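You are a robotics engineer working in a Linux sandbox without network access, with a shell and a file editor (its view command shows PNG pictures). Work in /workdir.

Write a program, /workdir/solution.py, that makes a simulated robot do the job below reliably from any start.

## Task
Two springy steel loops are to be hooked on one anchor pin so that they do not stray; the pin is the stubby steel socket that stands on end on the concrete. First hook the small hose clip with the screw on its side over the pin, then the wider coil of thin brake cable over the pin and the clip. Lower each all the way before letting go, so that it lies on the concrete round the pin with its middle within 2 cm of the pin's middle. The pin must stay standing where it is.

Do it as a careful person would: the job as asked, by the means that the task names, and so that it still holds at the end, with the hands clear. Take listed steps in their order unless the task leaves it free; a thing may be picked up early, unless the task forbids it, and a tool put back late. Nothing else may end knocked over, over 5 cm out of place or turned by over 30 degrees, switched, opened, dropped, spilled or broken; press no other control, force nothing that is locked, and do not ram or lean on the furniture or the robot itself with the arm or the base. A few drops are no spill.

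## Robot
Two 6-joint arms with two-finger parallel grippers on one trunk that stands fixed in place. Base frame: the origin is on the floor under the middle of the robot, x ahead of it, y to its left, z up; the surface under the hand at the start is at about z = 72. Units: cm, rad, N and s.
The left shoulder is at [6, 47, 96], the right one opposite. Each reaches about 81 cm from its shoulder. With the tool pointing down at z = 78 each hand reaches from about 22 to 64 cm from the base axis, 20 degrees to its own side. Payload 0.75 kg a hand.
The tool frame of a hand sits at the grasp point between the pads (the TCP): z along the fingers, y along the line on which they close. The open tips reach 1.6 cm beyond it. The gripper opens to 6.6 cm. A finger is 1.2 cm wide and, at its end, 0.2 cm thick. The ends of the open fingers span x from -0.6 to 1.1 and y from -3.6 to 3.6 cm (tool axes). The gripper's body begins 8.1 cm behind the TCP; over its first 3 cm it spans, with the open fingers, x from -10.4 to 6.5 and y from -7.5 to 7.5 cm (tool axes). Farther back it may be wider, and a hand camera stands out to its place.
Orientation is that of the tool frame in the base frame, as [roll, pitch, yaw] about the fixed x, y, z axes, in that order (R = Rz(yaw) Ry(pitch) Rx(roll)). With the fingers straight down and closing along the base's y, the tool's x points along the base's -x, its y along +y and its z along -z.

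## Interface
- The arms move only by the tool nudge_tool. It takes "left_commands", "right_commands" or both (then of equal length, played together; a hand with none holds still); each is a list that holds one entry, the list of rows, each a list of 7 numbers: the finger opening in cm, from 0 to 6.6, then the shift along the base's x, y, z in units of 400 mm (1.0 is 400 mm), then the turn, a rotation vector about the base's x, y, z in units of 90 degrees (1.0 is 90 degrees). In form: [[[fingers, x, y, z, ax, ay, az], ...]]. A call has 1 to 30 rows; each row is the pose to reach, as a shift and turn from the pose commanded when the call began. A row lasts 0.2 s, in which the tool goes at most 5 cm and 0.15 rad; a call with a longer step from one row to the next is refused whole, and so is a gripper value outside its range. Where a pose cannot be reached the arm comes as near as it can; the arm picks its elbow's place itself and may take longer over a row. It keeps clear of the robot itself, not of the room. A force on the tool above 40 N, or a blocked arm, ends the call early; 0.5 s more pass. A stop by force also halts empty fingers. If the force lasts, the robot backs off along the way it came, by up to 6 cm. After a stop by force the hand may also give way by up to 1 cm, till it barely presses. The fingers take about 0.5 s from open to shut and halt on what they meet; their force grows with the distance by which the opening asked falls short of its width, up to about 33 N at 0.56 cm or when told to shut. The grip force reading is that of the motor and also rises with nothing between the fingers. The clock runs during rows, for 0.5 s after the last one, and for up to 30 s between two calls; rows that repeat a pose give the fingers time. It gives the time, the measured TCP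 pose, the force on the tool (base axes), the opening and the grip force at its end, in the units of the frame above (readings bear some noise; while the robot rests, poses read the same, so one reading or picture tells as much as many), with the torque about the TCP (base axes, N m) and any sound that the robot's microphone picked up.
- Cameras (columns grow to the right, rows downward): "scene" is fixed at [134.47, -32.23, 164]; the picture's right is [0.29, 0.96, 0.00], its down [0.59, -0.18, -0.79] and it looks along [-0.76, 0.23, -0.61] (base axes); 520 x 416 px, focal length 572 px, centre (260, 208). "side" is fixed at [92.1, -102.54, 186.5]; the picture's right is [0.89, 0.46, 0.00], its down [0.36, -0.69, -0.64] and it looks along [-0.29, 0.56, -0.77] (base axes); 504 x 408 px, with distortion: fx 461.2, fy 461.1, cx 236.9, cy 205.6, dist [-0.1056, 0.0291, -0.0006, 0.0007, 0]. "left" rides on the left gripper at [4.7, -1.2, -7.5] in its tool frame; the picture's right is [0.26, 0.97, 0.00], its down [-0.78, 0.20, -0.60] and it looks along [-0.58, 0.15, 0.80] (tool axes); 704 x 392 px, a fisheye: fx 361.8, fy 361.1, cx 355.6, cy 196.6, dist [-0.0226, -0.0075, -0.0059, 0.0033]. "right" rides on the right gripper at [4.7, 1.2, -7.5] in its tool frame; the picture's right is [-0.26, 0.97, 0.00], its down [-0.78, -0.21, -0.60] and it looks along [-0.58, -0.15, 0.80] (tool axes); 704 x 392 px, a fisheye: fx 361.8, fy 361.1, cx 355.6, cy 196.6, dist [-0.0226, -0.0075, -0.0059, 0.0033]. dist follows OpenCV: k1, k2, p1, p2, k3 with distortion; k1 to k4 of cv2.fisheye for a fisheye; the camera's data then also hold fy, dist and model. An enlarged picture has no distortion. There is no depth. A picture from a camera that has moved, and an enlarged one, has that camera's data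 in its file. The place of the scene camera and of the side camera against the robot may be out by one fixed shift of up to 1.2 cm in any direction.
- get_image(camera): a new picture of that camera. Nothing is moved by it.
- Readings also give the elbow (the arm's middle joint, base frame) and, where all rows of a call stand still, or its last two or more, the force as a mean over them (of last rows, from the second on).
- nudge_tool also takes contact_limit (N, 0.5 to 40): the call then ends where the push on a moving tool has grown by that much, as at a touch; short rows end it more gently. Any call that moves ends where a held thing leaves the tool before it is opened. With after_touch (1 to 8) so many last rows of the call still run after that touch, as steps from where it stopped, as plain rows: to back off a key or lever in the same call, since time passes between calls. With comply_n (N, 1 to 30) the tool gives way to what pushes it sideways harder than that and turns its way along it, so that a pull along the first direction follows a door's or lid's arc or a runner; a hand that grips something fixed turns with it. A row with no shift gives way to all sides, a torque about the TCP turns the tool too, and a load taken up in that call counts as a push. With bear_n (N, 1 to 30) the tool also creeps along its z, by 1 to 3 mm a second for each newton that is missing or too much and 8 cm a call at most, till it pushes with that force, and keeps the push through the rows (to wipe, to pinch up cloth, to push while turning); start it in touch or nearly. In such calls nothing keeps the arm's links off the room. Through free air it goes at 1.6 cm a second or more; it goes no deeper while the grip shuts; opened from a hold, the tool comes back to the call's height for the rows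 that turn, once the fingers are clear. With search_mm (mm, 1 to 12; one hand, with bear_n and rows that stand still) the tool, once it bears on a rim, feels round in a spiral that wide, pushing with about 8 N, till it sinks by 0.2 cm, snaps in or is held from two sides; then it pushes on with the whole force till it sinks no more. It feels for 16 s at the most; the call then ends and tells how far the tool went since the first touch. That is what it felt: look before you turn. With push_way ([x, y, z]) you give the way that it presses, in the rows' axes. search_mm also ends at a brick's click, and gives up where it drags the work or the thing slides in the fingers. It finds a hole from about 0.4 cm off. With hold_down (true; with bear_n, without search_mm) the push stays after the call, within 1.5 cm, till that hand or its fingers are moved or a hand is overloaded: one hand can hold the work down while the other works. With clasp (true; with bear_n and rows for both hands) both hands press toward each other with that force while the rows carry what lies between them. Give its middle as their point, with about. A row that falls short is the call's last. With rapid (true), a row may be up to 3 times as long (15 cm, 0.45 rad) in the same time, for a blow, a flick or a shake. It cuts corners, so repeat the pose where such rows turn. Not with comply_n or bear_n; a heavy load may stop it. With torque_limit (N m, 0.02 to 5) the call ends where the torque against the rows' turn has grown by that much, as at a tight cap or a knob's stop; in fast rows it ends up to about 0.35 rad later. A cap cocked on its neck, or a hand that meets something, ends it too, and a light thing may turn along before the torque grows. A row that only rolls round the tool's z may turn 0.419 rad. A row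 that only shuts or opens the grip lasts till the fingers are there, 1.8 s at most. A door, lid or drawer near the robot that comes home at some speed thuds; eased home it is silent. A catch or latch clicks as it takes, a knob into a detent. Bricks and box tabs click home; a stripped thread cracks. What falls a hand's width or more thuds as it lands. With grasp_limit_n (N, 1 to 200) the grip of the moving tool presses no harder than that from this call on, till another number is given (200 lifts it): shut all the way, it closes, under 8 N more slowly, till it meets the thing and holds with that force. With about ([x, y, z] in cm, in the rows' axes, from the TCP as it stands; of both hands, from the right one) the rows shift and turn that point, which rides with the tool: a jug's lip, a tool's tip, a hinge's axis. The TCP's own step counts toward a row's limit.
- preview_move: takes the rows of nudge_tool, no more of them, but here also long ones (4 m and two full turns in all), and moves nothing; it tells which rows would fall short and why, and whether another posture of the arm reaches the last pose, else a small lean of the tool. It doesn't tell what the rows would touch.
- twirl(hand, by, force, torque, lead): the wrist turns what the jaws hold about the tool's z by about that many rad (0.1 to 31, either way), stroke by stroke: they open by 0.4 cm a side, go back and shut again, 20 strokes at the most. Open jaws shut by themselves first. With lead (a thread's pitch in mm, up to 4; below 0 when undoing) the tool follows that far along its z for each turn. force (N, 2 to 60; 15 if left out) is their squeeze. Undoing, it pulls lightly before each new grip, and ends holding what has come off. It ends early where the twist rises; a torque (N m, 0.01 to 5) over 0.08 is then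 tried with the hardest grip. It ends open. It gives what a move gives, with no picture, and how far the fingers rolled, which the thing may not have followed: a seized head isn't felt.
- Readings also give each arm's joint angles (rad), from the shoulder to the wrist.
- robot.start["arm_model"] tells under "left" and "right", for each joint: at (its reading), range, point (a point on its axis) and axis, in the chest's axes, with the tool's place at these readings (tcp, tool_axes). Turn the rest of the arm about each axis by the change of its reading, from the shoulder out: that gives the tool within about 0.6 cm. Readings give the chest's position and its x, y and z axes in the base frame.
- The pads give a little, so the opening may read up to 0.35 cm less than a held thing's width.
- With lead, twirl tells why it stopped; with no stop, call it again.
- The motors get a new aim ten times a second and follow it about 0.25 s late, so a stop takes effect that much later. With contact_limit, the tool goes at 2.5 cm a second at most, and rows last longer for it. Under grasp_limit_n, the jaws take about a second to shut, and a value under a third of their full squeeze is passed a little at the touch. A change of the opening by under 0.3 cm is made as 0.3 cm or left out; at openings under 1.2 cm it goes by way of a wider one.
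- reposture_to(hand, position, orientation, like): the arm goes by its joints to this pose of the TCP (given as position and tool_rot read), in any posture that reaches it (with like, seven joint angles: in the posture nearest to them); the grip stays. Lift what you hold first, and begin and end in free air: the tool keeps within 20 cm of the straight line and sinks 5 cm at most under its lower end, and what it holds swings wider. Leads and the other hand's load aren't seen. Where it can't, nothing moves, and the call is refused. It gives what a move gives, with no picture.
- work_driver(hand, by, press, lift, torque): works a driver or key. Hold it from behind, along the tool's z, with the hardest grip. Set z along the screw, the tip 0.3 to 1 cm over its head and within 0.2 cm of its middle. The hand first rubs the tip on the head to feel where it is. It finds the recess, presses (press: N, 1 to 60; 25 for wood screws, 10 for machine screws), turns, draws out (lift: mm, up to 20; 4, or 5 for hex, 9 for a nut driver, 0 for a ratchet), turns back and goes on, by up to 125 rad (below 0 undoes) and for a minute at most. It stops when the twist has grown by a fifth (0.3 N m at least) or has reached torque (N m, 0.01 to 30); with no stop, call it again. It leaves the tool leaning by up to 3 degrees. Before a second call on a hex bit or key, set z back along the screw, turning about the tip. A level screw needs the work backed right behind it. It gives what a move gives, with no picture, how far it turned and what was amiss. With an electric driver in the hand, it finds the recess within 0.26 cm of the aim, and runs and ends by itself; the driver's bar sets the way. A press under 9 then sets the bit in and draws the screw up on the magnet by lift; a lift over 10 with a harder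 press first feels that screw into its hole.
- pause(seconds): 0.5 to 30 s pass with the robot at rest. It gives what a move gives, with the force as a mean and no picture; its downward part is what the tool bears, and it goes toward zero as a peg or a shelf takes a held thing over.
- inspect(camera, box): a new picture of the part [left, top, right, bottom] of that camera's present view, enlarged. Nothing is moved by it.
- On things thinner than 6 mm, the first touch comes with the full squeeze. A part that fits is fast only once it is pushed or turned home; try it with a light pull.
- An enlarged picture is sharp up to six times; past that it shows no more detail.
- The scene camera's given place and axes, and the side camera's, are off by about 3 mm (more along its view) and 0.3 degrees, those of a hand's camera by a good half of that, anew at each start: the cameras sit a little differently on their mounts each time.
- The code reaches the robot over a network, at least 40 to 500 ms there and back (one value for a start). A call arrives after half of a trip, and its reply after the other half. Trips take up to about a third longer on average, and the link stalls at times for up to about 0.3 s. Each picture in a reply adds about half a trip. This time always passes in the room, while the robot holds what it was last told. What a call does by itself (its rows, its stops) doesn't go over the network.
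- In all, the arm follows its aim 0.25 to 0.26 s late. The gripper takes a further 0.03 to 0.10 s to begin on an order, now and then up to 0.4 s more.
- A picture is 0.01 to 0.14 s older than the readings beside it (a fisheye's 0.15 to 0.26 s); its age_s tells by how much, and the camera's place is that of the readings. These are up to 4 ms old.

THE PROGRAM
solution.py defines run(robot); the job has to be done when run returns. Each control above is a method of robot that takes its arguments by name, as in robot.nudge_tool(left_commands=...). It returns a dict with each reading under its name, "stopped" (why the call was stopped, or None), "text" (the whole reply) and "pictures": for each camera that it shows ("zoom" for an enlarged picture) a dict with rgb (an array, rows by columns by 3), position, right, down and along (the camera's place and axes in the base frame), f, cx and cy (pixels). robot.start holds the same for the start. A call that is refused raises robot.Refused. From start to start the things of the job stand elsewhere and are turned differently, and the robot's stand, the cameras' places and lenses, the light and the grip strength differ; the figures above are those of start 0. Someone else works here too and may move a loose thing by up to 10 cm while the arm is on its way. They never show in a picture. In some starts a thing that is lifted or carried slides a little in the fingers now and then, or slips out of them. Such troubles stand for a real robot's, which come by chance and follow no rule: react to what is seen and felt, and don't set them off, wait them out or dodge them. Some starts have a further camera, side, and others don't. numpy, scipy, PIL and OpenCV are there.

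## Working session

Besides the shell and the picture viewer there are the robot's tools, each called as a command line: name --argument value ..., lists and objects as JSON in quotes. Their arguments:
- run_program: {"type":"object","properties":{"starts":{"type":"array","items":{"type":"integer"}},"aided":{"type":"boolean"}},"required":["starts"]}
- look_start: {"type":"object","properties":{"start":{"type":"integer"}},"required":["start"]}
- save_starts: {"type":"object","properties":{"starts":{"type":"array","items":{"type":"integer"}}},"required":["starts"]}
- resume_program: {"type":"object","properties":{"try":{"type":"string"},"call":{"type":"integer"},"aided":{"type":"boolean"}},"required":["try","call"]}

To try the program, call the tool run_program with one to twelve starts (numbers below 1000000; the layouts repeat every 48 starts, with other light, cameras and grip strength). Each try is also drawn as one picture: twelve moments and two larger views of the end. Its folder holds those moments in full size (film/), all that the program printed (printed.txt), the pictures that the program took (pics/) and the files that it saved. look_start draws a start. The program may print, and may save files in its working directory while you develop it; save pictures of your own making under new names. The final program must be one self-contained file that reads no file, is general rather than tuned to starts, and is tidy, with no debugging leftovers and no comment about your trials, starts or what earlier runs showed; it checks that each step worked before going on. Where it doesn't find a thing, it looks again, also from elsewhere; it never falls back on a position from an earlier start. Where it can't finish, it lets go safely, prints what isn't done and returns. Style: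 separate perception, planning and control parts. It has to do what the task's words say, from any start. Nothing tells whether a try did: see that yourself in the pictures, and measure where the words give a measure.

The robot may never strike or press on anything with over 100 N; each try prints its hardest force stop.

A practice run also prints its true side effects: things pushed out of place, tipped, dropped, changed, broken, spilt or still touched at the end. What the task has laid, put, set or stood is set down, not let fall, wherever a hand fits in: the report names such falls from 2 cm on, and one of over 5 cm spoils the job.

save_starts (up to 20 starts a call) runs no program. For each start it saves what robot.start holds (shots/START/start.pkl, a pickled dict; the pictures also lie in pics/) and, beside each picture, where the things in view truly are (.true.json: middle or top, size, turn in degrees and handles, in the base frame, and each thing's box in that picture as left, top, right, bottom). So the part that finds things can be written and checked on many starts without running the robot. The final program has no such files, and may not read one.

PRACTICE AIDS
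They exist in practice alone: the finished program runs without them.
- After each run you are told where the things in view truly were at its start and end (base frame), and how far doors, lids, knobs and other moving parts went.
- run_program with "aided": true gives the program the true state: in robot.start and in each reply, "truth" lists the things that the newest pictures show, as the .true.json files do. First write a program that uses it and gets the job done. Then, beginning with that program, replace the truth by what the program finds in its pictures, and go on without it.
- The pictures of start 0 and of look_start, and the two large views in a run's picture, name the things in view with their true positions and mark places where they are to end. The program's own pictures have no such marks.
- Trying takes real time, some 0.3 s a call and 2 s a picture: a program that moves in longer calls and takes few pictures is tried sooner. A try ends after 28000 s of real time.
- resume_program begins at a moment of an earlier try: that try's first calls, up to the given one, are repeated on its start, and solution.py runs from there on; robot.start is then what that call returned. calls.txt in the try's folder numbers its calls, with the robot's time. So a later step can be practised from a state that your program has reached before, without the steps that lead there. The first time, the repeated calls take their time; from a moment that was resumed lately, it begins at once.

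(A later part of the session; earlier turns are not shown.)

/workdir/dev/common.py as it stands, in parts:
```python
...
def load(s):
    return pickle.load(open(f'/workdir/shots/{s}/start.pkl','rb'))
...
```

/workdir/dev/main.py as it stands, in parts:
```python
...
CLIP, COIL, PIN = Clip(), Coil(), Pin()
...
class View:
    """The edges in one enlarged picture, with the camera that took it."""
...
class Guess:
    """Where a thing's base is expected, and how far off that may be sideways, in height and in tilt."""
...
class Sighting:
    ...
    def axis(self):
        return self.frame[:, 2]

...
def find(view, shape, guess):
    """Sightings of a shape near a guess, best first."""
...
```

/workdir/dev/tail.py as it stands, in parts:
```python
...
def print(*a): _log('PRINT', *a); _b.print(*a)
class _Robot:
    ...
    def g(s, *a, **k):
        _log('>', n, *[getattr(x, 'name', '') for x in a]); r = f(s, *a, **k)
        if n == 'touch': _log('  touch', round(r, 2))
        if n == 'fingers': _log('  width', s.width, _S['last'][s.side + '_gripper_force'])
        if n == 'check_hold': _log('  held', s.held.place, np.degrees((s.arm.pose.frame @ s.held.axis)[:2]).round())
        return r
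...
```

```bash
cd /workdir; awk '$1>=31 && $1<=66' runs/010_start37/notes.txt | cut -c1-190; echo; awk '$1>=145 && $1<=153' runs/010_start37/notes.txt | cut -c1-190
```

```text
 31   find hose clip g [57.2   6.02 74.12] 0.7 -> [0.66] [ 0.17  0.21 -0.14] [ 2. -4.] true err [-0.31 -1.21 -0.52] tilt 2
 31   held [0.76 0.21 1.86] [ 2. -4.]
 31 > carry
 32 l to [57.04  6.84 77.86] err [-0.05  0.04  0.07] [ 0.1  0.2 -0. ] q [1.02 1.03 0.74] F [22.1, -11.8, -10.6] w 4.12
 33 l to [56.82  4.37 77.86] err [-0.01 -0.1   0.02] [-0.1 -0.3  0. ] q [1.01 1.05 0.6 ] F [21.2, -12.9, -9.9] w 4.12
 33 > hook
 34 l to [53.59  1.21 77.86] err [ 0.07 -0.05  0.09] [-0.3 -0.1 -0.1] q [0.94 1.21 0.29] F [17.7, -12.6, -11.0] w 4.12
 35   find pin g [56.91 -1.72 71.81] 1.4 -> [0.21, 0.2] [0.44 0.7  0.38] [ 1. -2.] true err [1.07 1.14 0.2 ] tilt 0
 36 l to [52.78  2.23 77.86] err [-0.02 -0.11  0.01] [ 0.1 -0.1 -0. ] q [0.9  1.29 0.26] F [15.6, -12.8, -10.0] w 4.12
 37   find pin g [56.91 -1.72 71.81] 1.4 -> [0.23, 0.18] [-0.08 -0.06 -0.21] [ 1. -3.] true err [ 0.56  0.34 -0.4 ] tilt 0
 38 l to [54.27  0.35 77.86] err [0.02 0.07 0.16] [-0.1  0.1  0.2] q [0.97 1.14 0.33] F [-15.8, 14.0, 6.1] w 4.1
 39   find pin g [56.91 -1.72 71.81] 1.4 -> [0.2, 0.19] [0.44 1.89 0.61] [-1. -0.] true err [1.02 2.37 0.42] tilt 0
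 40 l to [54.68  2.08 77.86] err [ 0.01  0.21 -0.14] [0.1 0.1 0.1] q [0.94 1.2  0.31] F [18.1, -14.8, -10.0] w 4.1
 41   find pin g [56.91 -1.72 71.81] 1.4 -> [0.36, 0.24] [-0.79 -0.72 -0.75] [ 2. -1.] true err [-0.13 -0.27 -0.94] tilt 0
 42 l to [52.49  0.35 77.86] err [-0.02 -0.08  0.  ] [ 0.1 -0.1  0.1] q [0.93 1.22 0.28] F [17.1, -13.5, -10.7] w 4.1
 43   find pin g [56.91 -1.72 71.81] 1.4 -> [0.21, 0.17] [ 0.43  0.92 -0.41] [-5. -1.] true err [ 0.93  1.36 -0.61] tilt 0
 44 l to [51.73  3.57 77.86] err [ 0.08 -0.03 -0.02] [-0.2 -0.1 -0.1] q [0.85 1.39 0.21] F [14.7, -11.7, -11.1] w 4.1
 45   find pin g [56.91 -1.72 71.81] 1.4 -> [0.3, 0.17, 0.16] [-1.28 -0.7  -0.44] [0. 0.] true err [-0.67 -0.21 -0.62] tilt 0
 46 l to [49.25  6.71 77.86] err [ 0.11 -0.09  0.12] [-0.1 -0.1  0. ] q [0.75 1.6  0.15] F [10.6, -8.7, -12.1] w 4.1
 47   find pin g [56.91 -1.72 71.81] 1.4 -> [0.65] [-1.11 -1.85 -0.28] [2. 0.] true err [-0.46 -1.36 -0.47] tilt 0
 47 > check_hold
 48   find hose clip g [49.94  6.21 76.09] 0.7 -> [0.59] [-0.05  0.06 -0.01] [ 3. -2.] true err [ 0.13 -1.54 -0.42] tilt 1
 48   held [0.82 0.21 1.82] [ 3. -2.]
 49 l to [55.2  -3.22 77.1 ] err [-0.01 -0.11  0.11] [-0.   0.2 -0.4] q [1.11 0.86 0.45] F [-18.6, 18.3, 5.4] w 4.1
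 50   find pin g [55.8  -3.57 71.53] 0.4 -> [0.11, 0.1] [0.5  0.43 0.2 ] [ 3. -1.] true err [ 0.08 -0.96 -0.27] tilt 0
 50 > check_hold
 51   find hose clip g [55.72 -3.68 75.31] 0.7 -> [0.66] [-0.02 -0.06 -0.02] [ 3. -2.] true err [ 0.42 -0.66 -0.82] tilt 3
 51   held [0.82 0.15 1.86] [ 3. -2.]
 52 l to [55.22 -3.16 76.82] err [-0.03 -0.07  0.02] [ 0.3 -0.1  0.2] q [1.12 0.87 0.44] F [-9.0, 8.2, 4.9] w 4.1
 52 > set_down 
 53 l to [55.22 -3.16 75.32] err [ 0.06 -0.24  0.63] [-0.3 -0.4 -0.1] q [1.14 0.85 0.42] F [-10.0, 7.8, 8.8] w 4.1
 54 l to [55.22 -3.16 74.22] err [ 0.43 -0.5   1.73] [-1.3 -1.6 -0.2] q [1.15 0.84 0.39] F [-16.1, 12.9, 15.3] w 4.1
 54 > back_out
 55 l to [55.65 -3.66 77.36] err [-0.19  0.29 -0.57] [ 0.5  0.5 -0.1] q [1.12 0.87 0.41] F [20.2, -18.0, -12.4] w 4.07
 56 l to [57.34  6.71 77.57] err [ 0.02  0.15 -0.29] [-0.   0.1 -0.1] q [1.04 1.   0.75] F [-14.0, 7.5, 4.7] w 4.07
 56 > set_down 
 57 l to [57.34  6.71 75.37] err [ 0.07 -0.06  0.07] [ 0.3 -0.4  0. ] q [1.09 0.98 0.72] F [-17.7, 11.0, 7.8] w 4.07
 58 l to [57.34  6.71 74.27] err [0.11 0.1  0.05] [ 0.2 -0.4  0. ] q [1.11 0.98 0.71] F [-15.5, 7.2, 6.3] w 4.07
 58 > touch 
 59 l to [57.34  6.71 74.07] err [0.09 0.07 0.19] [-0.2 -0.3 -0.1] q [1.11 0.98 0.71] F [-1.2, 1.6, 4.4] w 4.07
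 60 l to [57.34  6.71 73.82] err [-0.08  0.06  0.07] [ 0.1  0.1 -0.1] q [1.12 0.98 0.71] F [-16.5, 8.9, 6.7] w 4.07
 61 l to [57.34  6.71 73.57] err [-0.03  0.02  0.04] [ 0.1  0.1 -0.1] q [1.13 0.97 0.71] F [-18.6, 10.7, 7.9] w 4.07
 62 l to [57.34  6.71 73.32] err [-0.04 -0.02  0.24] [ 0.1  0.  -0.1] q [1.13 0.96 0.71] F [-17.2, 9.6, 8.9] w 4.07
 63 l to [57.34  6.71 73.07] err [ 0.14 -0.09  0.46] [-0.2 -0.4 -0.1] q [1.13 0.96 0.7 ] F [-6.8, 3.8, 8.4] w 4.07
 63   touch -0.04
 63 > fingers 
 64   width 5.54 0.1
 65 l to [57.81  6.73 80.38] err [-0.23  0.07 -0.17] [ 0.3  0.2 -0.1] q [0.99 1.02 0.76] F [21.0, -11.4, -9.7] w 5.59
 66 l to [57.58  6.8  80.39] err [-0.08 -0.01 -0.14] [ 0.   0.2 -0.1] q [0.99 1.02 0.76] F [9.4, -5.2, -8.4] w 5.59
 66 PRINT Trying the hose clip again: the hose clip is held up on its way down
 66 > look_closely pin  

145   find coil of brake cable g [54.95 -4.15 76.19] 0.7 -> [0.73] [-0.1  -0.28  0.06] [2. 0.] true err [ 0.06 -0.13  0.15] tilt 2
145   held [ 0.81 -4.02  1.51] [2. 0.]
146 r to [52.01 -1.01 77.54] err [-0.03  0.05  0.08] [-0.2  0.   0.1] q [1.05 0.88 0.83] F [-21.3, -19.8, 5.0] w 0.66
147   find pin g [56.76 -2.48 72.05] 0.4 -> [0.8] [-0.06  0.    0.03] [-0.  0.] true err [ 0.2  -0.08  0.08] tilt 0
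147 > check_hold
148   find coil of brake cable g [55.83 -2.13 75.91] 0.7 -> [0.72] [-0.05  0.    0.02] [2. 1.] true err [ 0.09 -0.13  0.13] tilt 2
148   held [ 0.81 -3.98  1.48] [2. 1.]
149 r to [52.   -1.02 77.23] err [-0.12 -0.02 -0.21] [-0.  -0.2  0.1] q [1.05 0.9  0.8 ] F [6.3, 5.3, 4.4] w 0.66
150 r to [52.   -1.02 77.23] err [-0.1   0.05 -0.1 ] [0.  0.1 0.1] q [1.05 0.89 0.81] F [-20.7, -17.2, 3.9] w 0.66
150 > set_down 
151 r to [52.   -1.02 75.73] err [0.47 0.22 0.59] [ 0.8 -1.1 -0.2] q [1.07 0.88 0.78] F [3.8, 3.2, 4.5] w 0.66
151 > back_out
152 r to [52.47 -0.8  77.54] err [-0.28 -0.14 -0.38] [-0.4  0.6  0.1] q [1.05 0.89 0.8 ] F [14.3, 13.2, -9.8] w 0.66
153 r to [36.24 -6.64 77.73] err [-0.07  0.12  0.02] [ 0.3 -0.1  0.1] q [0.73 1.54 0.87] F [0.2, -0.9, -9.2] w 0.66
153 > set_down 
```

```bash
cd /workdir; awk '($1>=100 && $1<=146) || ($1>=182 && $1<=258)' runs/010_start16/notes.txt | cut -c1-175
```

```text
100 r to [ 44.33 -10.17  82.95] err [0.15 0.02 0.47] [ 0.4 -0.2 -0. ] q [0.91 0.88 1.52] F [-18.4, -18.1, 2.6] w 6.61
101   find coil of brake cable g [ 46.49 -10.27  72.  ] 2 -> [0.98, 0.05] [-0.21  0.03  0.13] [-0.  1.] true err [0.08 0.47 0.13] tilt 0
101 PLAN coil of brake cable right pin [53.84 -4.96 72.  ] lean 21.0 yaws [-5. 97.] aside -3.98 off [-0.3  0.3  0. ] cost 4.5 screw 0.0
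101 > pick
102 r to [43.28 -5.81 81.8 ] err [-0.15 -0.2   0.03] [-1.7 -0.4 -0.1] q [0.76 1.28 0.98] F [0.7, 0.2, 3.8] w 2.41
103 r to [43.28 -5.81 78.  ] err [-0.07 -0.44  0.11] [-1.6 -0.3 -0.5] q [0.82 1.3  0.91] F [1.1, 2.2, 5.3] w 2.41
104   find coil of brake cable g [ 46.21 -10.09  72.  ] 1.5 -> [0.86, 0.13] [-0.47  0.09 -0.06] [-0. -0.] true err [-0.46  0.7  -0.06] tilt 0
105 r to [45.83 -6.01 77.34] err [ 0.01 -0.4   0.13] [-1.4 -0.6 -0.4] q [0.87 1.21 0.92] F [-12.0, -15.4, 3.6] w 2.41
106 r to [45.83 -6.01 77.34] err [ 0.17 -0.33  0.1 ] [-1.4 -0.6 -0.4] q [0.88 1.2  0.92] F [-13.0, -15.6, 5.4] w 2.41
107 r to [45.83 -6.01 77.34] err [ 0.22 -0.38 -0.01] [-1.3 -0.6  0.1] q [0.88 1.21 0.91] F [11.6, 14.1, -7.8] w 2.41
108 r to [45.83 -6.01 75.64] err [ 0.   -0.65  0.01] [-1.5 -0.3  0.2] q [0.9  1.22 0.88] F [3.2, 4.5, 4.4] w 2.41
109 r to [45.83 -6.01 75.64] err [ 0.18 -0.4  -0.15] [-1.  -0.5  0.1] q [0.91 1.21 0.87] F [-0.2, 0.8, 4.5] w 2.41
110 r to [45.83 -6.01 75.64] err [ 0.21 -0.3  -0.05] [-0.9 -0.6  0.3] q [0.91 1.21 0.87] F [-0.1, -1.4, -8.0] w 2.41
111   find coil of brake cable g [ 45.74 -10.    71.94] 0.5 -> [0.83] [-0.03 -0.11  0.08] [ 1. -1.] true err [-0.49  0.59  0.02] tilt 0
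112 r to [45.8  -6.12 75.32] err [ 0.12 -0.28  0.04] [-0.8 -0.6  0.2] q [0.91 1.22 0.86] F [14.6, 18.1, -7.9] w 2.41
113 r to [45.8  -6.12 75.32] err [ 0.16 -0.2   0.06] [-0.6 -0.6  0.6] q [0.91 1.22 0.85] F [-10.2, -14.0, 4.8] w 2.41
114 r to [45.8  -6.12 75.32] err [ 0.28 -0.01  0.2 ] [-0.4 -0.9  0.6] q [0.91 1.21 0.85] F [-12.5, -15.8, 5.0] w 2.41
115 r to [45.8  -6.12 74.32] err [ 0.19 -0.11  0.2 ] [-0.6 -0.5  0.1] q [0.93 1.21 0.85] F [-9.6, -12.4, 5.3] w 2.41
115 > touch 
116 r to [45.8  -6.12 74.27] err [ 0.07 -0.24 -0.1 ] [-0.6 -0.5  0.2] q [0.93 1.22 0.84] F [3.1, 5.3, 3.4] w 2.41
117 r to [45.8  -6.12 74.02] err [ 0.2  -0.02  0.11] [-0.3 -0.6  0.3] q [0.94 1.21 0.84] F [-12.8, -15.6, 4.1] w 2.41
118 r to [45.8  -6.12 73.77] err [ 0.2  -0.05  0.12] [-0.4 -0.5  0.3] q [0.94 1.2  0.84] F [-12.5, -15.4, 5.2] w 2.41
119 r to [45.8  -6.12 73.52] err [ 0.22 -0.01  0.33] [-0.2 -1.   0. ] q [0.94 1.21 0.83] F [8.8, 13.5, 8.3] w 2.38
119   touch 0.03
119 > fingers 
120   width 0.55 32.8
121 r to [45.99 -6.02 76.84] err [ 0.21 -0.01 -0.06] [-0.8 -0.4  0.3] q [0.9  1.19 0.9 ] F [-1.5, -0.9, -8.7] w 0.55
121 > check_hold
122   find coil of brake cable g [ 46.14 -10.05  75.04] 0.7 -> [0.76] [ 0.01 -0.07 -0.04] [-0.  1.] true err [-0.44  0.48 -0.  ] tilt 1
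122   held [ 0.37 -4.05  1.83] [-0.  1.]
122 > carry
123 r to [46.2  -6.03 77.9 ] err [ 0.15 -0.16  0.1 ] [-0.8 -0.2  0.2] q [0.87 1.19 0.92] F [13.8, 19.4, -7.5] w 0.55
124 r to [46.65 -5.96 77.9 ] err [ 0.2  -0.16  0.13] [ 0.  -0.6 -0.1] q [0.83 1.26 0.79] F [13.0, 15.8, -8.3] w 0.55
124 > hook
126 r to [48.97 -7.44 77.9 ] err [ 0.47 -0.05  0.27] [ 2.   0.7 -0.9] q [0.92 1.09 0.98] F [-19.4, -13.1, 1.7] w 0.55
127 r to [48.97 -7.44 77.9 ] err [ 0.02 -0.17 -0.11] [ 1.5  1.3 -0.6] q [0.92 1.1  0.98] F [6.3, 3.4, 2.9] w 0.55
128   find pin g [53.84 -4.96 72.04] 1.4 -> [0.76] [ 0.56 -0.09  0.21] [-2. -0.] true err [0.16 0.14 0.25] tilt 0
128 > check_hold
129   find coil of brake cable g [52.94 -6.78 75.88] 0.7 -> [0.73] [ 0.02 -0.05  0.03] [ 2. -1.] true err [0.16 0.07 0.12] tilt 4
129   held [ 0.4  -4.06  1.78] [ 2. -1.]
130 r to [50.16 -5.52 77.94] err [0.31 0.21 0.41] [ 2.1  0.7 -0.3] q [1.01 0.91 1.06] F [-22.3, -16.9, 3.1] w 0.55
131 r to [50.16 -5.52 77.94] err [0.28 0.23 0.38] [ 2.   0.7 -0.6] q [1.01 0.91 1.06] F [21.2, 14.7, -5.2] w 0.55
132 r to [50.16 -5.52 77.94] err [0.15 0.28 0.37] [ 2.   0.8 -0.5] q [1.01 0.91 1.06] F [10.1, 7.3, -6.3] w 0.55
133   find pin g [54.41 -5.05 72.25] 0.4 -> [0.8] [0.03 0.03 0.  ] [-2. -1.] true err [0.19 0.16 0.25] tilt 0
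133 > check_hold
134   find coil of brake cable g [54.29 -4.43 76.48] 0.7 -> [0.72] [0.05 0.01 0.04] [ 1. -2.] true err [0.14 0.07 0.12] tilt 4
134   held [ 0.37 -4.11  1.74] [ 1. -2.]
135 r to [50.16 -5.5  77.62] err [-0.09  0.16  0.24] [ 1.5  0.9 -0.2] q [1.01 0.92 1.05] F [4.0, 2.4, 4.9] w 0.55
136 r to [50.16 -5.5  77.62] err [0.12 0.38 0.24] [ 1.9  0.4 -0.3] q [1.02 0.91 1.04] F [-22.1, -17.5, 4.0] w 0.55
137 r to [50.16 -5.5  77.62] err [-0.46  0.13 -0.35] [ 1.3  1.7 -0.3] q [1.02 0.93 1.05] F [8.1, 5.2, 1.6] w 0.55
137 > set_down 
138 r to [50.16 -5.5  76.12] err [-0.14  0.49  0.42] [ 1.9  0.8 -0.8] q [1.03 0.92 1.02] F [-15.2, -12.0, 5.8] w 0.55
139 r to [50.16 -5.5  75.02] err [-0.09  0.57  0.44] [ 2.   0.5 -0.5] q [1.06 0.92 1.  ] F [-6.9, -6.7, 5.5] w 0.55
139 > back_out
140 r to [50.07 -4.93 77.59] err [-0.37  0.35 -0.3 ] [ 0.9  1.3 -0. ] q [1.03 0.92 1.04] F [8.3, 6.0, -9.0] w 0.55
142 r to [45.99 -6.02 77.84] err [-0.35  0.53  0.59] [-0.1 -1.   0.5] q [0.86 1.2  0.91] F [-12.1, -17.6, 3.6] w 0.55
143 r to [45.99 -6.02 77.84] err [-0.18  0.53  0.23] [-0.1 -1.   0.4] q [0.87 1.2  0.91] F [-13.1, -16.0, 4.2] w 0.55
144 r to [45.99 -6.02 77.84] err [-0.31  0.2  -0.16] [-0.4 -0.6  0.3] q [0.87 1.21 0.9 ] F [4.1, 6.0, 3.1] w 0.55
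144 > set_down 
145 r to [45.99 -6.02 75.64] err [-0.07  0.44  0.44] [ 0.1 -1.1  0.3] q [0.91 1.2  0.87] F [-12.9, -13.3, 5.4] w 0.55
146 r to [45.99 -6.02 74.54] err [0.01 0.39 0.32] [ 0.2 -0.9  0.6] q [0.93 1.2  0.84] F [-13.3, -14.9, 5.1] w 0.55
146 > touch 
182   find coil of brake cable g [52.93 -8.38 72.  ] 2 -> [0.86] [-0.33  1.12  2.13] [-5. -5.] true err [-0.12  0.52  0.63] tilt 21
182 CHECK hose clip True [0.29 0.18 0.  ] gap []
182 PLAN coil of brake cable right pin [53.82 -5.01 72.  ] lean 21.0 yaws [89. 97.] aside -3.98 off [-0.3  0.3  0. ] cost 4.6 screw 0.0
182 > pick
183 r to [ 48.29 -10.6   81.8 ] err [ 0.63 -0.06  0.04] [ 1.8  0.1 -0.9] q [0.74 1.3  0.9 ] F [17.3, 13.2, -7.4] w 2.41
184 r to [ 48.29 -10.6   78.  ] err [ 0.35 -0.03  0.4 ] [ 1.6 -0.2 -0.6] q [0.8  1.33 0.82] F [2.9, 1.1, 6.7] w 2.41
185   find coil of brake cable g [52.35 -7.38 72.  ] 1.5 -> [0.66] [ 0.4  -0.48  1.72] [ -7. -10.] true err [ 0.03 -0.09  0.21] tilt 21
186 r to [48.76 -8.05 79.12] err [0.32 0.   0.16] [ 1.5 -0.1 -0.3] q [0.84 1.2  0.89] F [-18.3, -12.7, 2.8] w 2.41
187 r to [48.76 -8.05 79.12] err [0.34 0.11 0.23] [ 1.5 -0.1 -0.3] q [0.85 1.2  0.89] F [-18.0, -13.5, 2.9] w 2.41
188 r to [48.76 -8.05 79.12] err [0.23 0.2  0.22] [ 1.5 -0.1 -0.3] q [0.85 1.2  0.89] F [-12.4, -11.2, 3.7] w 2.41
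189 r to [48.76 -8.05 77.42] err [0.14 0.23 0.09] [ 1.3  0.4 -0.2] q [0.88 1.19 0.87] F [-16.0, -12.7, 4.0] w 2.41
190   find coil of brake cable g [52.75 -7.86 73.72] 0.5 -> [0.76] [-0.16 -0.1   0.39] [-8. -6.] true err [-0.14 -0.18  0.6 ] tilt 21
191 r to [48.61 -8.15 77.4 ] err [ 0.06  0.19 -0.  ] [ 1.   0.5 -0.2] q [0.88 1.21 0.86] F [17.9, 12.7, -7.6] w 2.41
192 r to [48.61 -8.15 77.4 ] err [-0.06  0.16  0.07] [ 1.   0.5 -0.1] q [0.87 1.21 0.86] F [20.8, 13.8, -8.1] w 2.41
193 r to [48.61 -8.15 76.4 ] err [-0.3   0.19  0.12] [ 1.   0.6 -0. ] q [0.89 1.22 0.84] F [-7.6, -6.3, 4.7] w 2.41
193 > touch 
194 r to [48.61 -8.15 76.27] err [0.02 0.42 0.36] [1.2 0.2 0.1] q [0.89 1.21 0.84] F [-17.8, -12.5, 3.0] w 2.41
194   touch 0.73
194 > fingers 
195   width 0.0 24.7
195 > back_out
196 r to [48.62 -7.66 80.59] err [-0.05  0.52  0.22] [1.2 0.5 0.2] q [0.83 1.19 0.92] F [1.3, 0.6, -9.3] w 0.0
196 PRINT Trying the coil of brake cable again: the fingers missed the coil of brake cable
196 > look_closely pin  
197 r to [48.92 -7.28 81.77] err [-0.02  0.4   0.33] [ 0.2 -0.8  0. ] q [0.86 1.03 1.07] F [-14.3, -16.0, 1.7] w 6.58
198   find pin g [53.82 -5.01 72.  ] 2 -> [0.72] [0.35 0.17 0.41] [-2. -1.] true err [-0.07  0.35  0.41] tilt 0
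199   find hose clip g [54.11 -4.83 72.  ] 2 -> [0.56, 0.27] [0.33 0.15 0.33] [ 0. -3.] true err [ 0.24 -0.    0.33] tilt 0
200   find coil of brake cable g [52.35 -7.38 72.  ] 2 -> [0.88] [0.33 0.15 2.04] [-6. -5.] true err [-0.04  0.56  0.53] tilt 21
200 CHECK hose clip True [0.27 0.16 0.  ] gap []
200 PLAN coil of brake cable right pin [53.85 -4.98 72.  ] lean 21.0 yaws [89. 97.] aside -3.98 off [-0.3  0.3  0. ] cost 4.6 screw 0.0
200 > pick
201 r to [ 48.35 -10.56  81.8 ] err [-0.05  0.14  0.1 ] [ 0.9  0.6 -0.3] q [0.74 1.3  0.91] F [17.0, 13.1, -7.8] w 2.41
202 r to [ 48.35 -10.56  78.  ] err [-0.14  0.17  0.21] [ 1.1  0.3 -0.2] q [0.8  1.32 0.83] F [3.9, 1.7, 4.5] w 2.41
203   find coil of brake cable g [52.42 -7.34 72.  ] 1.5 -> [0.64] [ 0.32 -0.54  1.7 ] [ -6. -10.] true err [ 0.02 -0.11  0.2 ] tilt 21
204 r to [48.75 -8.06 79.1 ] err [-0.18  0.27  0.11] [ 1.3  0.4 -0.3] q [0.84 1.21 0.89] F [-17.7, -12.0, 2.5] w 2.41
205 r to [48.75 -8.06 79.1 ] err [-0.21  0.36  0.09] [ 1.2  0.4 -0.3] q [0.84 1.2  0.89] F [-17.7, -13.0, 3.4] w 2.41
206 r to [48.75 -8.06 79.1 ] err [-0.17  0.39  0.12] [ 1.2  0.4 -0.3] q [0.84 1.2  0.89] F [-16.1, -12.4, 3.1] w 2.41
207 r to [48.75 -8.06 77.4 ] err [-0.04  0.4   0.13] [0.8 0.4 0. ] q [0.88 1.19 0.87] F [-16.3, -12.5, 4.5] w 2.41
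208 r to [48.75 -8.06 77.4 ] err [-0.2   0.28 -0.09] [ 0.7  0.6 -0.3] q [0.88 1.2  0.87] F [17.4, 12.7, -7.9] w 2.41
209 r to [48.75 -8.06 77.4 ] err [-0.19  0.27 -0.04] [ 0.7  0.7 -0.1] q [0.88 1.2  0.87] F [7.0, 6.4, -7.5] w 2.41
210   find coil of brake cable g [52.74 -7.87 73.7 ] 0.5 -> [0.74] [-0.16 -0.04  0.42] [-8. -6.] true err [-0.15 -0.14  0.62] tilt 21
211 r to [48.59 -8.1  77.42] err [-0.04  0.27  0.16] [ 0.7  0.5 -0.2] q [0.87 1.2  0.87] F [19.0, 14.7, -7.4] w 2.41
212 r to [48.59 -8.1  77.42] err [-0.09  0.23  0.16] [ 0.7  0.5 -0.2] q [0.87 1.2  0.87] F [19.0, 14.2, -7.1] w 2.41
213 r to [48.59 -8.1  77.42] err [-0.09  0.22  0.17] [ 0.7  0.5 -0.2] q [0.87 1.21 0.87] F [18.8, 14.1, -6.9] w 2.41
214 r to [48.59 -8.1  76.42] err [-0.29  0.06  0.01] [ 0.7  0.6 -0.7] q [0.89 1.23 0.84] F [0.6, -0.6, 5.3] w 2.41
214 > touch 
215 r to [48.59 -8.1  76.18] err [-0.2   0.09  0.15] [ 0.7  0.5 -0.6] q [0.89 1.22 0.84] F [-12.1, -10.1, 5.2] w 2.41
216 r to [48.59 -8.1  75.93] err [-0.12  0.16  0.32] [ 0.8  0.3 -0.7] q [0.89 1.22 0.83] F [-4.8, -4.8, 5.3] w 2.41
216   touch 0.33
216 > fingers 
217   width 0.0 24.5
217 > back_out
218 r to [48.44 -7.89 80.6 ] err [-0.08  0.29  0.13] [ 0.8  0.4 -0.6] q [0.81 1.21 0.91] F [1.8, 1.4, -9.0] w 0.0
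218 PRINT Trying the coil of brake cable again: the fingers missed the coil of brake cable
218 > look_closely pin  
219 r to [48.94 -7.25 81.77] err [-0.11  0.25  0.11] [-0.3 -0.8 -0.3] q [0.86 1.04 1.07] F [-17.3, -17.9, 0.9] w 6.61
220   find pin g [53.85 -4.98 72.  ] 2 -> [0.71] [0.28 0.16 0.42] [-2. -1.] true err [-0.11  0.36  0.42] tilt 0
221   find hose clip g [54.12 -4.82 72.  ] 2 -> [0.53] [0.31 0.16 0.31] [-0. -3.] true err [0.22 0.02 0.31] tilt 0
222   find coil of brake cable g [52.42 -7.34 72.  ] 2 -> [0.87] [0.22 0.1  2.03] [-6. -6.] true err [-0.08  0.55  0.53] tilt 21
222 CHECK hose clip True [0.29 0.16 0.  ] gap []
222 PLAN coil of brake cable right pin [53.84 -4.96 72.  ] lean 21.0 yaws [89. 97.] aside -3.98 off [-0.3  0.3  0. ] cost 4.6 screw 0.0
222 > pick
223 r to [ 48.33 -10.57  81.8 ] err [-0.01  0.07  0.14] [ 0.7  0.8 -0.7] q [0.74 1.3  0.92] F [15.7, 12.3, -6.2] w 2.41
224 r to [ 48.33 -10.57  78.  ] err [-0.3   0.07  0.11] [ 0.6  0.7 -0.2] q [0.8  1.33 0.84] F [-0.3, -0.9, 4.5] w 2.41
225   find coil of brake cable g [52.4  -7.35 72.  ] 1.5 -> [0.54] [ 0.47 -0.18  0.79] [-1. -4.] true err [ 0.17  0.25 -0.71] tilt 21
226 r to [48.89 -7.72 78.19] err [-0.15  0.24  0.01] [ 0.7  0.3 -0.5] q [0.87 1.18 0.88] F [-18.0, -13.2, 3.5] w 2.41
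227 r to [48.89 -7.72 76.49] err [-0.06  0.29  0.25] [ 0.8  0.1 -0.4] q [0.9  1.18 0.85] F [-9.8, -7.4, 6.1] w 2.41
228 r to [48.89 -7.72 76.49] err [-0.06  0.29  0.15] [ 0.7  0.1 -0.4] q [0.9  1.18 0.85] F [-8.5, -5.9, 3.6] w 2.41
229 r to [48.89 -7.72 76.49] err [-0.06  0.24  0.12] [ 0.7  0.2 -0.2] q [0.9  1.18 0.86] F [-7.7, -4.4, 3.8] w 2.41
230   find coil of brake cable g [52.87 -7.53 72.79] 0.5 -> [0.69] [-0.26 -0.18  0.83] [-10.  -8.] true err [-0.13  0.06  0.12] tilt 21
231 r to [48.62 -7.9  76.92] err [-0.22 -0.02 -0.33] [ 0.1  1.  -0.1] q [0.9  1.2  0.87] F [18.3, 14.4, -9.5] w 2.41
232 r to [48.62 -7.9  76.92] err [-0.16  0.   -0.05] [ 0.2  0.7 -0.3] q [0.89 1.2  0.86] F [19.2, 12.8, -8.5] w 2.41
233 r to [48.62 -7.9  75.92] err [-0.03  0.03  0.16] [ 0.4  0.1 -0.4] q [0.9  1.2  0.84] F [-14.2, -11.5, 5.6] w 2.41
233 > touch 
234 r to [48.62 -7.9  75.83] err [-0.07  0.12  0.23] [ 0.3  0.3 -0.1] q [0.9  1.2  0.84] F [-17.4, -12.7, 4.1] w 2.41
235 r to [48.62 -7.9  75.58] err [0.02 0.14 0.31] [ 0.4 -0.  -0.1] q [0.91 1.2  0.84] F [-9.3, -7.1, 5.9] w 2.41
236 r to [48.62 -7.9  75.33] err [0.01 0.15 0.22] [ 0.3  0.1 -0.1] q [0.92 1.2  0.83] F [-10.7, -8.8, 6.2] w 2.41
237 r to [48.62 -7.9  75.08] err [0.08 0.21 0.34] [ 0.5 -0.2 -0.1] q [0.92 1.2  0.83] F [-2.7, -2.3, 5.4] w 2.41
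238 r to [48.62 -7.9  74.83] err [0.08 0.2  0.29] [ 0.5 -0.2 -0.1] q [0.92 1.2  0.82] F [-3.6, -2.8, 5.6] w 2.41
239 r to [48.62 -7.9  74.58] err [-0.02  0.13  0.12] [ 0.3  0.1 -0.3] q [0.93 1.2  0.82] F [-10.7, -7.8, 5.1] w 2.41
240 r to [48.62 -7.9  74.33] err [-0.1   0.12  0.13] [0.5 0.3 0. ] q [0.94 1.2  0.82] F [-7.7, -6.1, 5.3] w 2.41
241 r to [48.62 -7.9  74.08] err [0.02 0.16 0.31] [ 0.6 -0.  -0.1] q [0.94 1.2  0.81] F [-10.9, -7.9, 5.9] w 2.41
241   touch -1.03
241 > fingers 
242   width 0.61 33.3
243 r to [48.66 -7.7  77.4 ] err [-0.15  0.17 -0.06] [ 0.3  0.4 -0.3] q [0.89 1.19 0.87] F [-1.3, -0.6, -9.5] w 0.55
243 > check_hold
244   find coil of brake cable g [52.48 -7.35 75.51] 0.7 -> [0.67] [ 0.27 -0.09 -0.21] [-8. -1.] true err [ 0.22  0.15 -0.51] tilt 21
244   held [ 0.53 -4.25  1.95] [-8. -1.]
244 > carry
245 r to [48.51 -7.53 79.23] err [-0.01  0.1  -0.02] [ 0.3  0.4 -0.3] q [0.85 1.18 0.91] F [-0.4, -1.0, -9.4] w 0.55
246 r to [48.51 -7.53 79.23] err [0.   0.1  0.09] [ 0.4  0.2 -0.3] q [0.85 1.19 0.9 ] F [21.0, 15.5, -6.1] w 0.55
246 > hook
247 r to [48.77 -7.3  79.23] err [0.03 0.05 0.23] [ 0.6  0.3 -0.1] q [0.89 1.1  1.  ] F [-20.1, -13.0, 2.5] w 0.55
248   find pin g [53.84 -4.96 72.6 ] 1.4 -> [0.85] [ 0.67 -0.09 -0.3 ] [-2. -1.] true err [0.26 0.14 0.31] tilt 0
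248 > check_hold
249   find coil of brake cable g [52.98 -6.49 77.44] 0.7 -> [0.67] [ 0.13  0.08 -0.16] [-9. -3.] true err [ 0.28  0.27 -0.62] tilt 21
249   held [ 0.53 -4.39  2.12] [-9. -3.]
250 r to [49.99 -5.53 78.77] err [0.03 0.1  0.1 ] [ 0.6  0.3 -0.2] q [0.99 0.93 1.07] F [-21.4, -16.6, 3.2] w 0.55
251   find pin g [54.51 -5.04 72.31] 0.4 -> [0.82] [-0.06  0.   -0.  ] [-2. -1.] true err [0.2  0.14 0.3 ] tilt 0
251 > check_hold
252   find coil of brake cable g [54.33 -4.6  76.69] 0.7 -> [0.65] [-0.04  0.03  0.01] [-10.  -4.] true err [ 0.26  0.31 -0.61] tilt 21
252   held [ 0.49 -4.35  2.12] [-10.  -4.]
253 r to [49.97 -5.56 78.51] err [-0.06  0.19  0.05] [ 0.1  0.2 -0. ] q [0.99 0.93 1.06] F [4.1, 2.9, 4.7] w 0.55
254 r to [49.97 -5.56 78.51] err [-0.05  0.01 -0.24] [ 0.1  0.2 -0.4] q [0.99 0.94 1.05] F [25.4, 18.4, -6.4] w 0.55
255 r to [49.97 -5.56 78.51] err [0.13 0.17 0.42] [ 0.2 -0.1 -0.1] q [0.99 0.92 1.07] F [-5.0, -2.9, -6.5] w 0.55
255 > set_down 
256 r to [49.97 -5.56 77.01] err [-0.07 -0.09 -0.06] [ 0.2  0.3 -0.4] q [1.01 0.94 1.03] F [4.0, 2.6, 5.1] w 0.55
257 STOPPED stopped in row 4 (right hand): the held thing left the tool; the commanded pose is now the measured one
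257 r to [49.97 -5.56 75.91] err [ 0.04 -0.08  0.03] [ 0.   0.3 -0.4] q [1.04 0.93 1.02] F [-6.0, -4.8, -1.5] w 0.0
257 > back_out
258 r to [50.01 -5.64 80.6 ] err [0.44 0.   0.04] [-0.5 -0.8 -0.4] q [0.97 0.9  1.1 ] F [7.8, 5.2, -7.9] w 0.0
258 PRINT Trying the coil of brake cable again: stopped in row 4 (right hand): the held thing left the tool; the commanded pose is now the measured one
258 > look_closely pin  
```

```bash
cd /workdir; cat dev/sheet.py; ls runs/010_start37 | head -30; awk '$1>=36 && $1<=56' runs/010_start16/notes.txt | cut -c1-175; sed -n 70,74p runs/010_start12/calls.txt | cut -c1-600
```

```text
import sys,glob,cv2
from common import show
run=sys.argv[1]; F=sorted(glob.glob('/workdir/runs/%s/fit*.jpg'%run)); a=int(sys.argv[2]) if len(sys.argv)>2 else 0; b=int(sys.argv[3]) if len(sys.argv)>3 else 99
F=F[a:b]; cols=min(len(F),8 if len(F)>24 else 6 if len(F)>8 else 4); print(len(F)); show([cv2.imread(f) for f in F],cols,scale=min(1,1800/704/cols))
calls.txt
film
film.png
fit001.jpg
fit002.jpg
fit003.jpg
fit004.jpg
fit005.jpg
fit006.jpg
fit007.jpg
fit008.jpg
fit009.jpg
fit010.jpg
fit011.jpg
fit012.jpg
fit013.jpg
fit014.jpg
fit015.jpg
fit016.jpg
fit017.jpg
fit018.jpg
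fit019.jpg
fit020.jpg
fit021.jpg
fit022.jpg
fit023.jpg
fit024.jpg
fit025.jpg
fit026.jpg
fit027.jpg
 36 r to [35.14 11.87 74.17] err [-0.06  0.01 -0.16] [ 0.2 -0.   0.1] q [1.12 0.84 0.75] F [3.5, 4.7, 5.1] w 6.61
 37 r to [35.14 11.87 73.92] err [-0.03  0.06  0.09] [0.1 0.1 0.1] q [1.13 0.83 0.76] F [-13.7, -26.8, 6.8] w 6.61
 38 r to [35.14 11.87 73.67] err [0.06 0.24 0.31] [ 0.6 -0.1 -0.1] q [1.13 0.83 0.75] F [-5.5, -10.8, 10.7] w 6.61
 38   touch -0.04
 38 > fingers 
 39   width 4.84 13.4
 40 r to [35.42 12.18 76.98] err [-0.12  0.08 -0.13] [0.  0.  0.3] q [1.09 0.8  0.82] F [-1.4, -2.4, -8.8] w 4.84
 40 > check_hold
 41   find hose clip g [35.91 12.39 75.04] 0.7 -> [0.76] [ 0.04 -0.23  0.08] [ 1. -1.] true err [0.06 0.05 0.62] tilt 2
 41   held [ 0.53 -0.63  1.66] [ 1. -1.]
 41 > carry
 42 r to [35.3  12.26 77.96] err [0.09 0.17 0.15] [ 0.5 -0.1 -0.1] q [1.07 0.8  0.84] F [8.9, 16.6, -8.3] w 4.35
 43 STOPPED stopped in row 1 (right hand): the held thing left the tool; the commanded pose is now the measured one
 43 r to [48.72 -0.54 77.96] err [-13.37  12.81   0.18] [ 0.2  0.3 -1.8] q [1.07 0.8  0.84] F [-8.6, -19.0, 0.0] w 1.36
 43 > back_out
 44 r to [35.35 12.27 80.58] err [0.36 0.69 1.83] [ 1.7 -1.1  0. ] q [1.02 0.76 0.9 ] F [3.3, 4.8, -8.5] w 0.0
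 44 PRINT Trying the hose clip again: stopped in row 1 (right hand): the held thing left the tool; the commanded pose is now the measured one
 44 > look_closely pin  
 45 r to [48.99 -7.2  81.77] err [0.22 0.37 1.02] [ 0.7 -1.1 -0.4] q [0.85 1.02 1.07] F [-9.9, -8.8, 0.4] w 6.61
 46   find pin g [53.89 -4.92 72.  ] 2 -> [0.77] [0.33 0.09 0.4 ] [-2. -1.] true err [-0.03  0.35  0.4 ] tilt 0
 46 > look_closely hose clip  
 47 r to [ 32. -33.  95.] err [0.05 0.54 1.23] [ 0.4 -0.6 -0.4] q [-0.15  2.07  1.21] F [10.3, 7.4, -1.8] w 6.61
 48 l to [34.85 12.34 83.07] err [ 0.15 -0.09 -0.27] [0.2 0.3 0.1] q [0.69 1.34 1.38] F [-10.7, 14.6, 1.0] w 6.61
 49   find hose clip g [36.38 12.91 72.  ] 2 -> [0.57] [ 0.25 -3.95 -0.12] [4. 4.] true err [-0.43 -1.39 -0.13] tilt 0
 49 PLAN hose clip right pin [53.87 -4.98 72.  ] lean 21.0 yaws [61. 41.] aside -0.47 off [0. 0. 0.] cost 5.0 screw 160.0
 50 l to [32. 33. 95.] err [-0.1  -0.03 -0.03] [0.1 0.1 0.1] q [-0.14  2.1   1.18] F [11.8, -7.1, -1.2] w 6.61
 50 > pick
 51 r to [35.31  7.04 81.8 ] err [ 0.17 -0.08 -0.06] [-0.3  0.1 -0.2] q [0.85 1.09 0.84] F [-12.5, -21.7, 1.9] w 6.61
 52 r to [35.31  7.04 78.  ] err [-0.05 -0.18 -0.04] [-0.1 -0.2 -0. ] q [0.9  1.13 0.75] F [-1.2, -2.7, 4.1] w 6.61
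 53   find hose clip g [37.33  9.73 72.  ] 1.5 -> [0.87] [-0.17  0.92  0.17] [ 1. -2.] true err [0.07 0.22 0.17] tilt 0
 54 r to [36.58 10.63 77.56] err [-0.03 -0.18 -0.23] [-0.1  0.3 -0.2] q [1.08 0.79 0.91] F [-13.6, -28.0, 3.8] w 6.61
 55 r to [36.58 10.63 75.86] err [ 0.03  0.08 -0.15] [ 0.2 -0.3 -0.2] q [1.12 0.78 0.88] F [-5.9, -12.7, 4.0] w 6.61
 56   find hose clip g [37.16 10.64 72.17] 0.5 -> [0.91, 0.39] [ 0.04 -0.02  0.01] [ 1. -2.] true err [0.11 0.2  0.18] tilt 0
70 147.5 s nudge_tool
71 148.5 s nudge_tool
72 149.3 s nudge_tool
73 151.2 s nudge_tool
```

```bash
cd /workdir/dev; grep -n "find" ../runs/010_start37/notes.txt | head -40 | awk '{print NR-1, $0}' | cut -c1-60 | sed -n 12,30p; python sheet.py 010_start37 14 26
```

```text
11 22: 14   find coil of brake cable g [36.  8. 72.] 8 -> [0
12 26: 17   find coil of brake cable g [36.44 -8.11 72.  ] 2
13 32: 21   find hose clip g [57.94  6.98 72.  ] 1.5 -> [0.6
14 35: 24   find hose clip g [57.11  6.06 71.58] 0.5 -> [0.7
15 46: 31   find hose clip g [57.2   6.02 74.12] 0.7 -> [0.6
16 53: 35   find pin g [56.91 -1.72 71.81] 1.4 -> [0.21, 0.2
17 55: 37   find pin g [56.91 -1.72 71.81] 1.4 -> [0.23, 0.1
18 57: 39   find pin g [56.91 -1.72 71.81] 1.4 -> [0.2, 0.19
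19 59: 41   find pin g [56.91 -1.72 71.81] 1.4 -> [0.36, 0.2
20 61: 43   find pin g [56.91 -1.72 71.81] 1.4 -> [0.21, 0.1
21 63: 45   find pin g [56.91 -1.72 71.81] 1.4 -> [0.3, 0.17
22 65: 47   find pin g [56.91 -1.72 71.81] 1.4 -> [0.65] [-1
23 67: 48   find hose clip g [49.94  6.21 76.09] 0.7 -> [0.5
24 70: 50   find pin g [55.8  -3.57 71.53] 0.4 -> [0.11, 0.1
25 72: 51   find hose clip g [55.72 -3.68 75.31] 0.7 -> [0.6
26 100: 70   find pin g [56.91 -1.72 72.  ] 2 -> [0.88] [-0.
27 104: 73   find hose clip g [57.94  6.98 72.  ] 2 -> [0.87
28 109: 76   find hose clip g [58.38  6.92 72.  ] 1.5 -> [0.
29 114: 81   find hose clip g [57.48  6.01 71.62] 0.5 -> [0.
12
```

View /workdir/dev/m1.png

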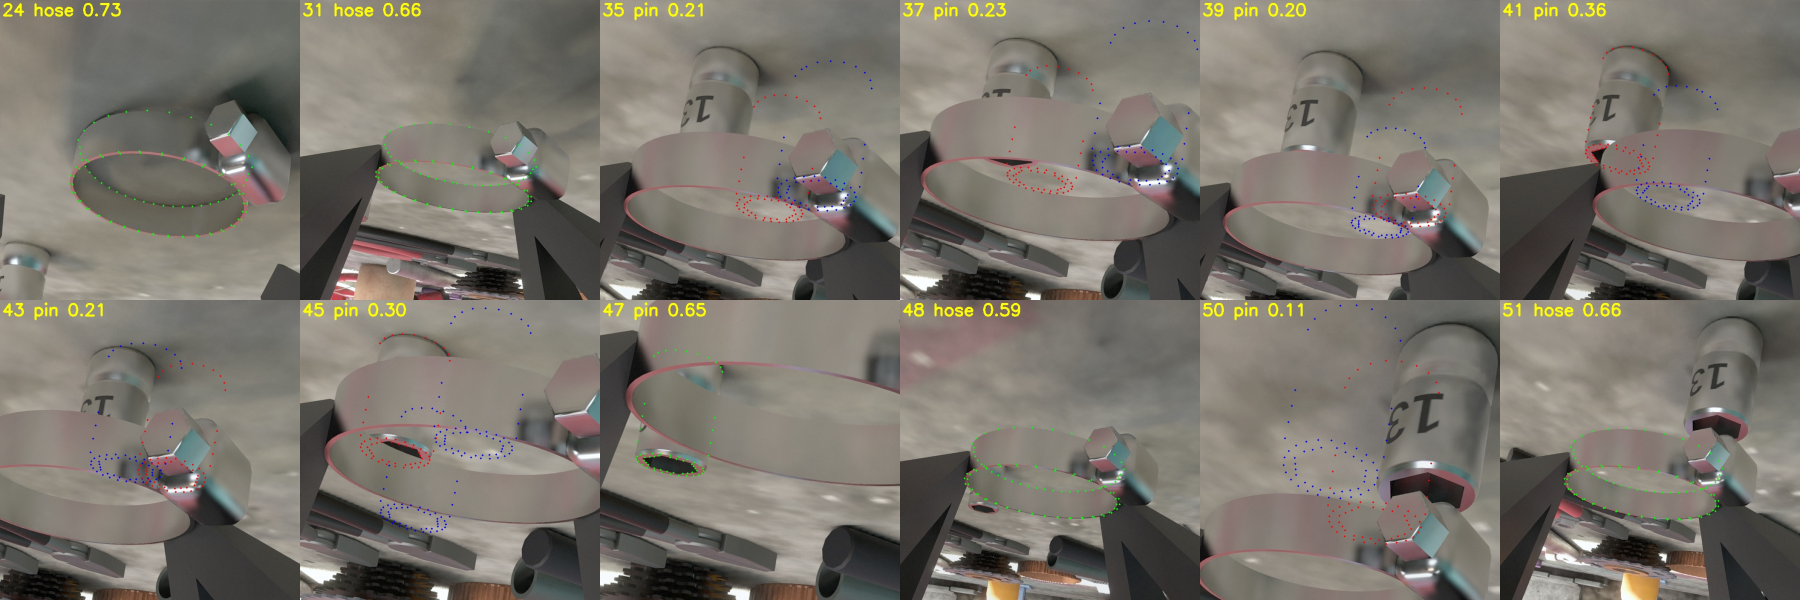

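```bash
cd /workdir/dev; cat > tilt_t.py <<'E'
import pickle,sys,time,numpy as np
from main import *
np.set_printoptions(precision=2,suppress=True)
F=pickle.load(open('/workdir/runs/010_start16/fits.pkl','rb'))
for f in F:
    if f['shape'].startswith('coil') and f['n'] in (101,104,111,122,129,182,185,190,200,225,230,244,249,262):
        v=View(f['pic']); g=f['guess']; t=f['truth']; out=[]
        for high,tilt in ((g['high'],g['tilt']),(1.5,0.2),(1.5,0.4)):
            t0=time.time(); s=find(v,COIL,Guess(g['place'],g['wide'],high,tilt))[0]
            out.append('%.2f %s %s %.1fs'%(s.merit,np.degrees(s.axis[:2]).round(),s.place+s.axis*.2-t['centre'],time.time()-t0))
        print(f['n'],t['tilt'],' | '.join(out))
print(t)
E
python tilt_t.py; grep -n "find" ../runs/010_start16/notes.txt | awk '{print NR-1, $2,$4}' | tr '\n' ';' | cut -c1-1200
```

```text
101 0 0.98 [-0.  1.] [0.08 0.47 0.13] 1.0s | 0.98 [-1.  3.] [0.07 0.49 0.14] 1.2s | 0.98 [-1.  4.] [0.07 0.5  0.12] 1.6s
104 0 0.86 [-0. -0.] [-0.46  0.7  -0.06] 1.4s | 0.85 [-1. -0.] [-0.43  0.68 -0.09] 1.8s | 0.85 [-1. -0.] [-0.44  0.67 -0.09] 1.6s
111 0 0.83 [ 1. -1.] [-0.49  0.59  0.02] 1.5s | 0.84 [ 2. -2.] [-0.55  0.63  0.06] 1.8s | 0.84 [ 2. -2.] [-0.55  0.63  0.07] 1.8s
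122 1 0.76 [-0.  1.] [-0.44  0.48 -0.  ] 1.3s | 0.76 [-0.  1.] [-0.44  0.48 -0.02] 1.3s | 0.76 [-0.  1.] [-0.45  0.48 -0.  ] 1.6s
129 4 0.73 [ 2. -1.] [0.16 0.07 0.12] 1.7s | 0.74 [ 2. -1.] [0.15 0.07 0.12] 1.7s | 0.74 [ 3. -2.] [0.16 0.13 0.07] 1.7s
182 21 0.86 [-5. -5.] [-0.12  0.52  0.63] 1.8s | 0.92 [-10. -13.] [-0.1   0.43  0.4 ] 1.5s | 0.93 [-12. -16.] [-0.09  0.41  0.29] 1.8s
185 21 0.66 [ -7. -10.] [ 0.03 -0.09  0.21] 1.7s | 0.74 [-11. -14.] [ 0.05 -0.06  0.31] 1.8s | 0.75 [-13. -17.] [0.12 0.12 0.12] 1.7s
190 21 0.76 [-8. -6.] [-0.14 -0.18  0.6 ] 1.6s | 0.79 [-10. -10.] [-0.12 -0.12  0.55] 1.4s | 0.79 [-12. -13.] [-0.07 -0.01  0.38] 1.5s
200 21 0.88 [-6. -5.] [-0.04  0.56  0.53] 1.1s | 0.93 [-10. -13.] [-0.01  0.47  0.35] 1.4s | 0.95 [-12. -16.] [-0.03  0.43  0.26] 1.4s
225 21 0.54 [-1. -4.] [ 0.17  0.25 -0.71] 1.6s | 0.71 [-10. -15.] [0.07 0.01 0.34] 1.9s | 0.72 [-12. -18.] [0.14 0.15 0.19] 1.8s
230 21 0.69 [-10.  -8.] [-0.13  0.06  0.12] 2.1s | 0.75 [-11. -12.] [-0.14 -0.11  0.37] 2.2s | 0.77 [-15. -17.] [-0.08  0.09  0.08] 2.2s
244 21 0.67 [-8. -1.] [ 0.22  0.15 -0.51] 1.9s | 0.68 [ -2. -14.] [ 0.01 -0.01  0.22] 2.2s | 0.69 [ -2. -15.] [0.03 0.01 0.19] 1.8s
249 21 0.67 [-9. -3.] [ 0.28  0.27 -0.62] 1.9s | 0.68 [ -0. -15.] [0.03 0.02 0.24] 1.9s | 0.69 [  0. -17.] [0.03 0.06 0.24] 1.7s
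262 0 0.96 [-1. -1.] [-0.18  0.39  0.32] 1.5s | 0.97 [-2. -1.] [-0.16  0.4   0.29] 1.7s | 0.97 [-2. -1.] [-0.16  0.4   0.29] 1.6s
{'name': 'coiled brake cable', 'centre': [53.7, -4.7, 72.2], 'size': [8.8, 8.8, 0.4], 'yaw': 55.0, 'tilt': 0, 'foot_top_z': [72.0, 72.4]}
0 4 pin;1 6 pin;2 8 pin;3 10 pin;4 13 pin;5 15 pin;6 15 hose;7 15 hose;8 18 hose;9 18 coil;10 18 coil;11 18 coil;12 18 coil;13 18 coil;14 21 coil;15 23 coil;16 25 coil;17 27 coil;18 30 hose;19 33 hose;20 41 hose;21 46 pin;22 49 hose;23 53 hose;24 56 hose;25 65 hose;26 69 pin;27 70 hose;28 72 pin;29 73 hose;30 85 pin;31 86 hose;32 88 coil;33 91 coil;34 94 pin;35 95 hose;36 97 coil;37 99 coil;38 find of;39 find of;40 find of;41 find of;42 find g;43 find of;44 find g;45 find of;46 find g;47 find clip;48 find of;49 find of;50 find of;51 find of;52 find g;53 find clip;54 find of;55 find of;56 find of;57 find g;58 find clip;59 find of;60 find of;61 find of;62 find g;63 find clip;64 find of;65 find of;66 find of;67 find of;68 find g;69 find of;70 find g;71 find of;72 find g;73 find clip;74 find of;75 find of;76 find of;77 find of;78 find g;79 find of;80 find g;81 find of;82 find g;83 find clip;84 find of;
```

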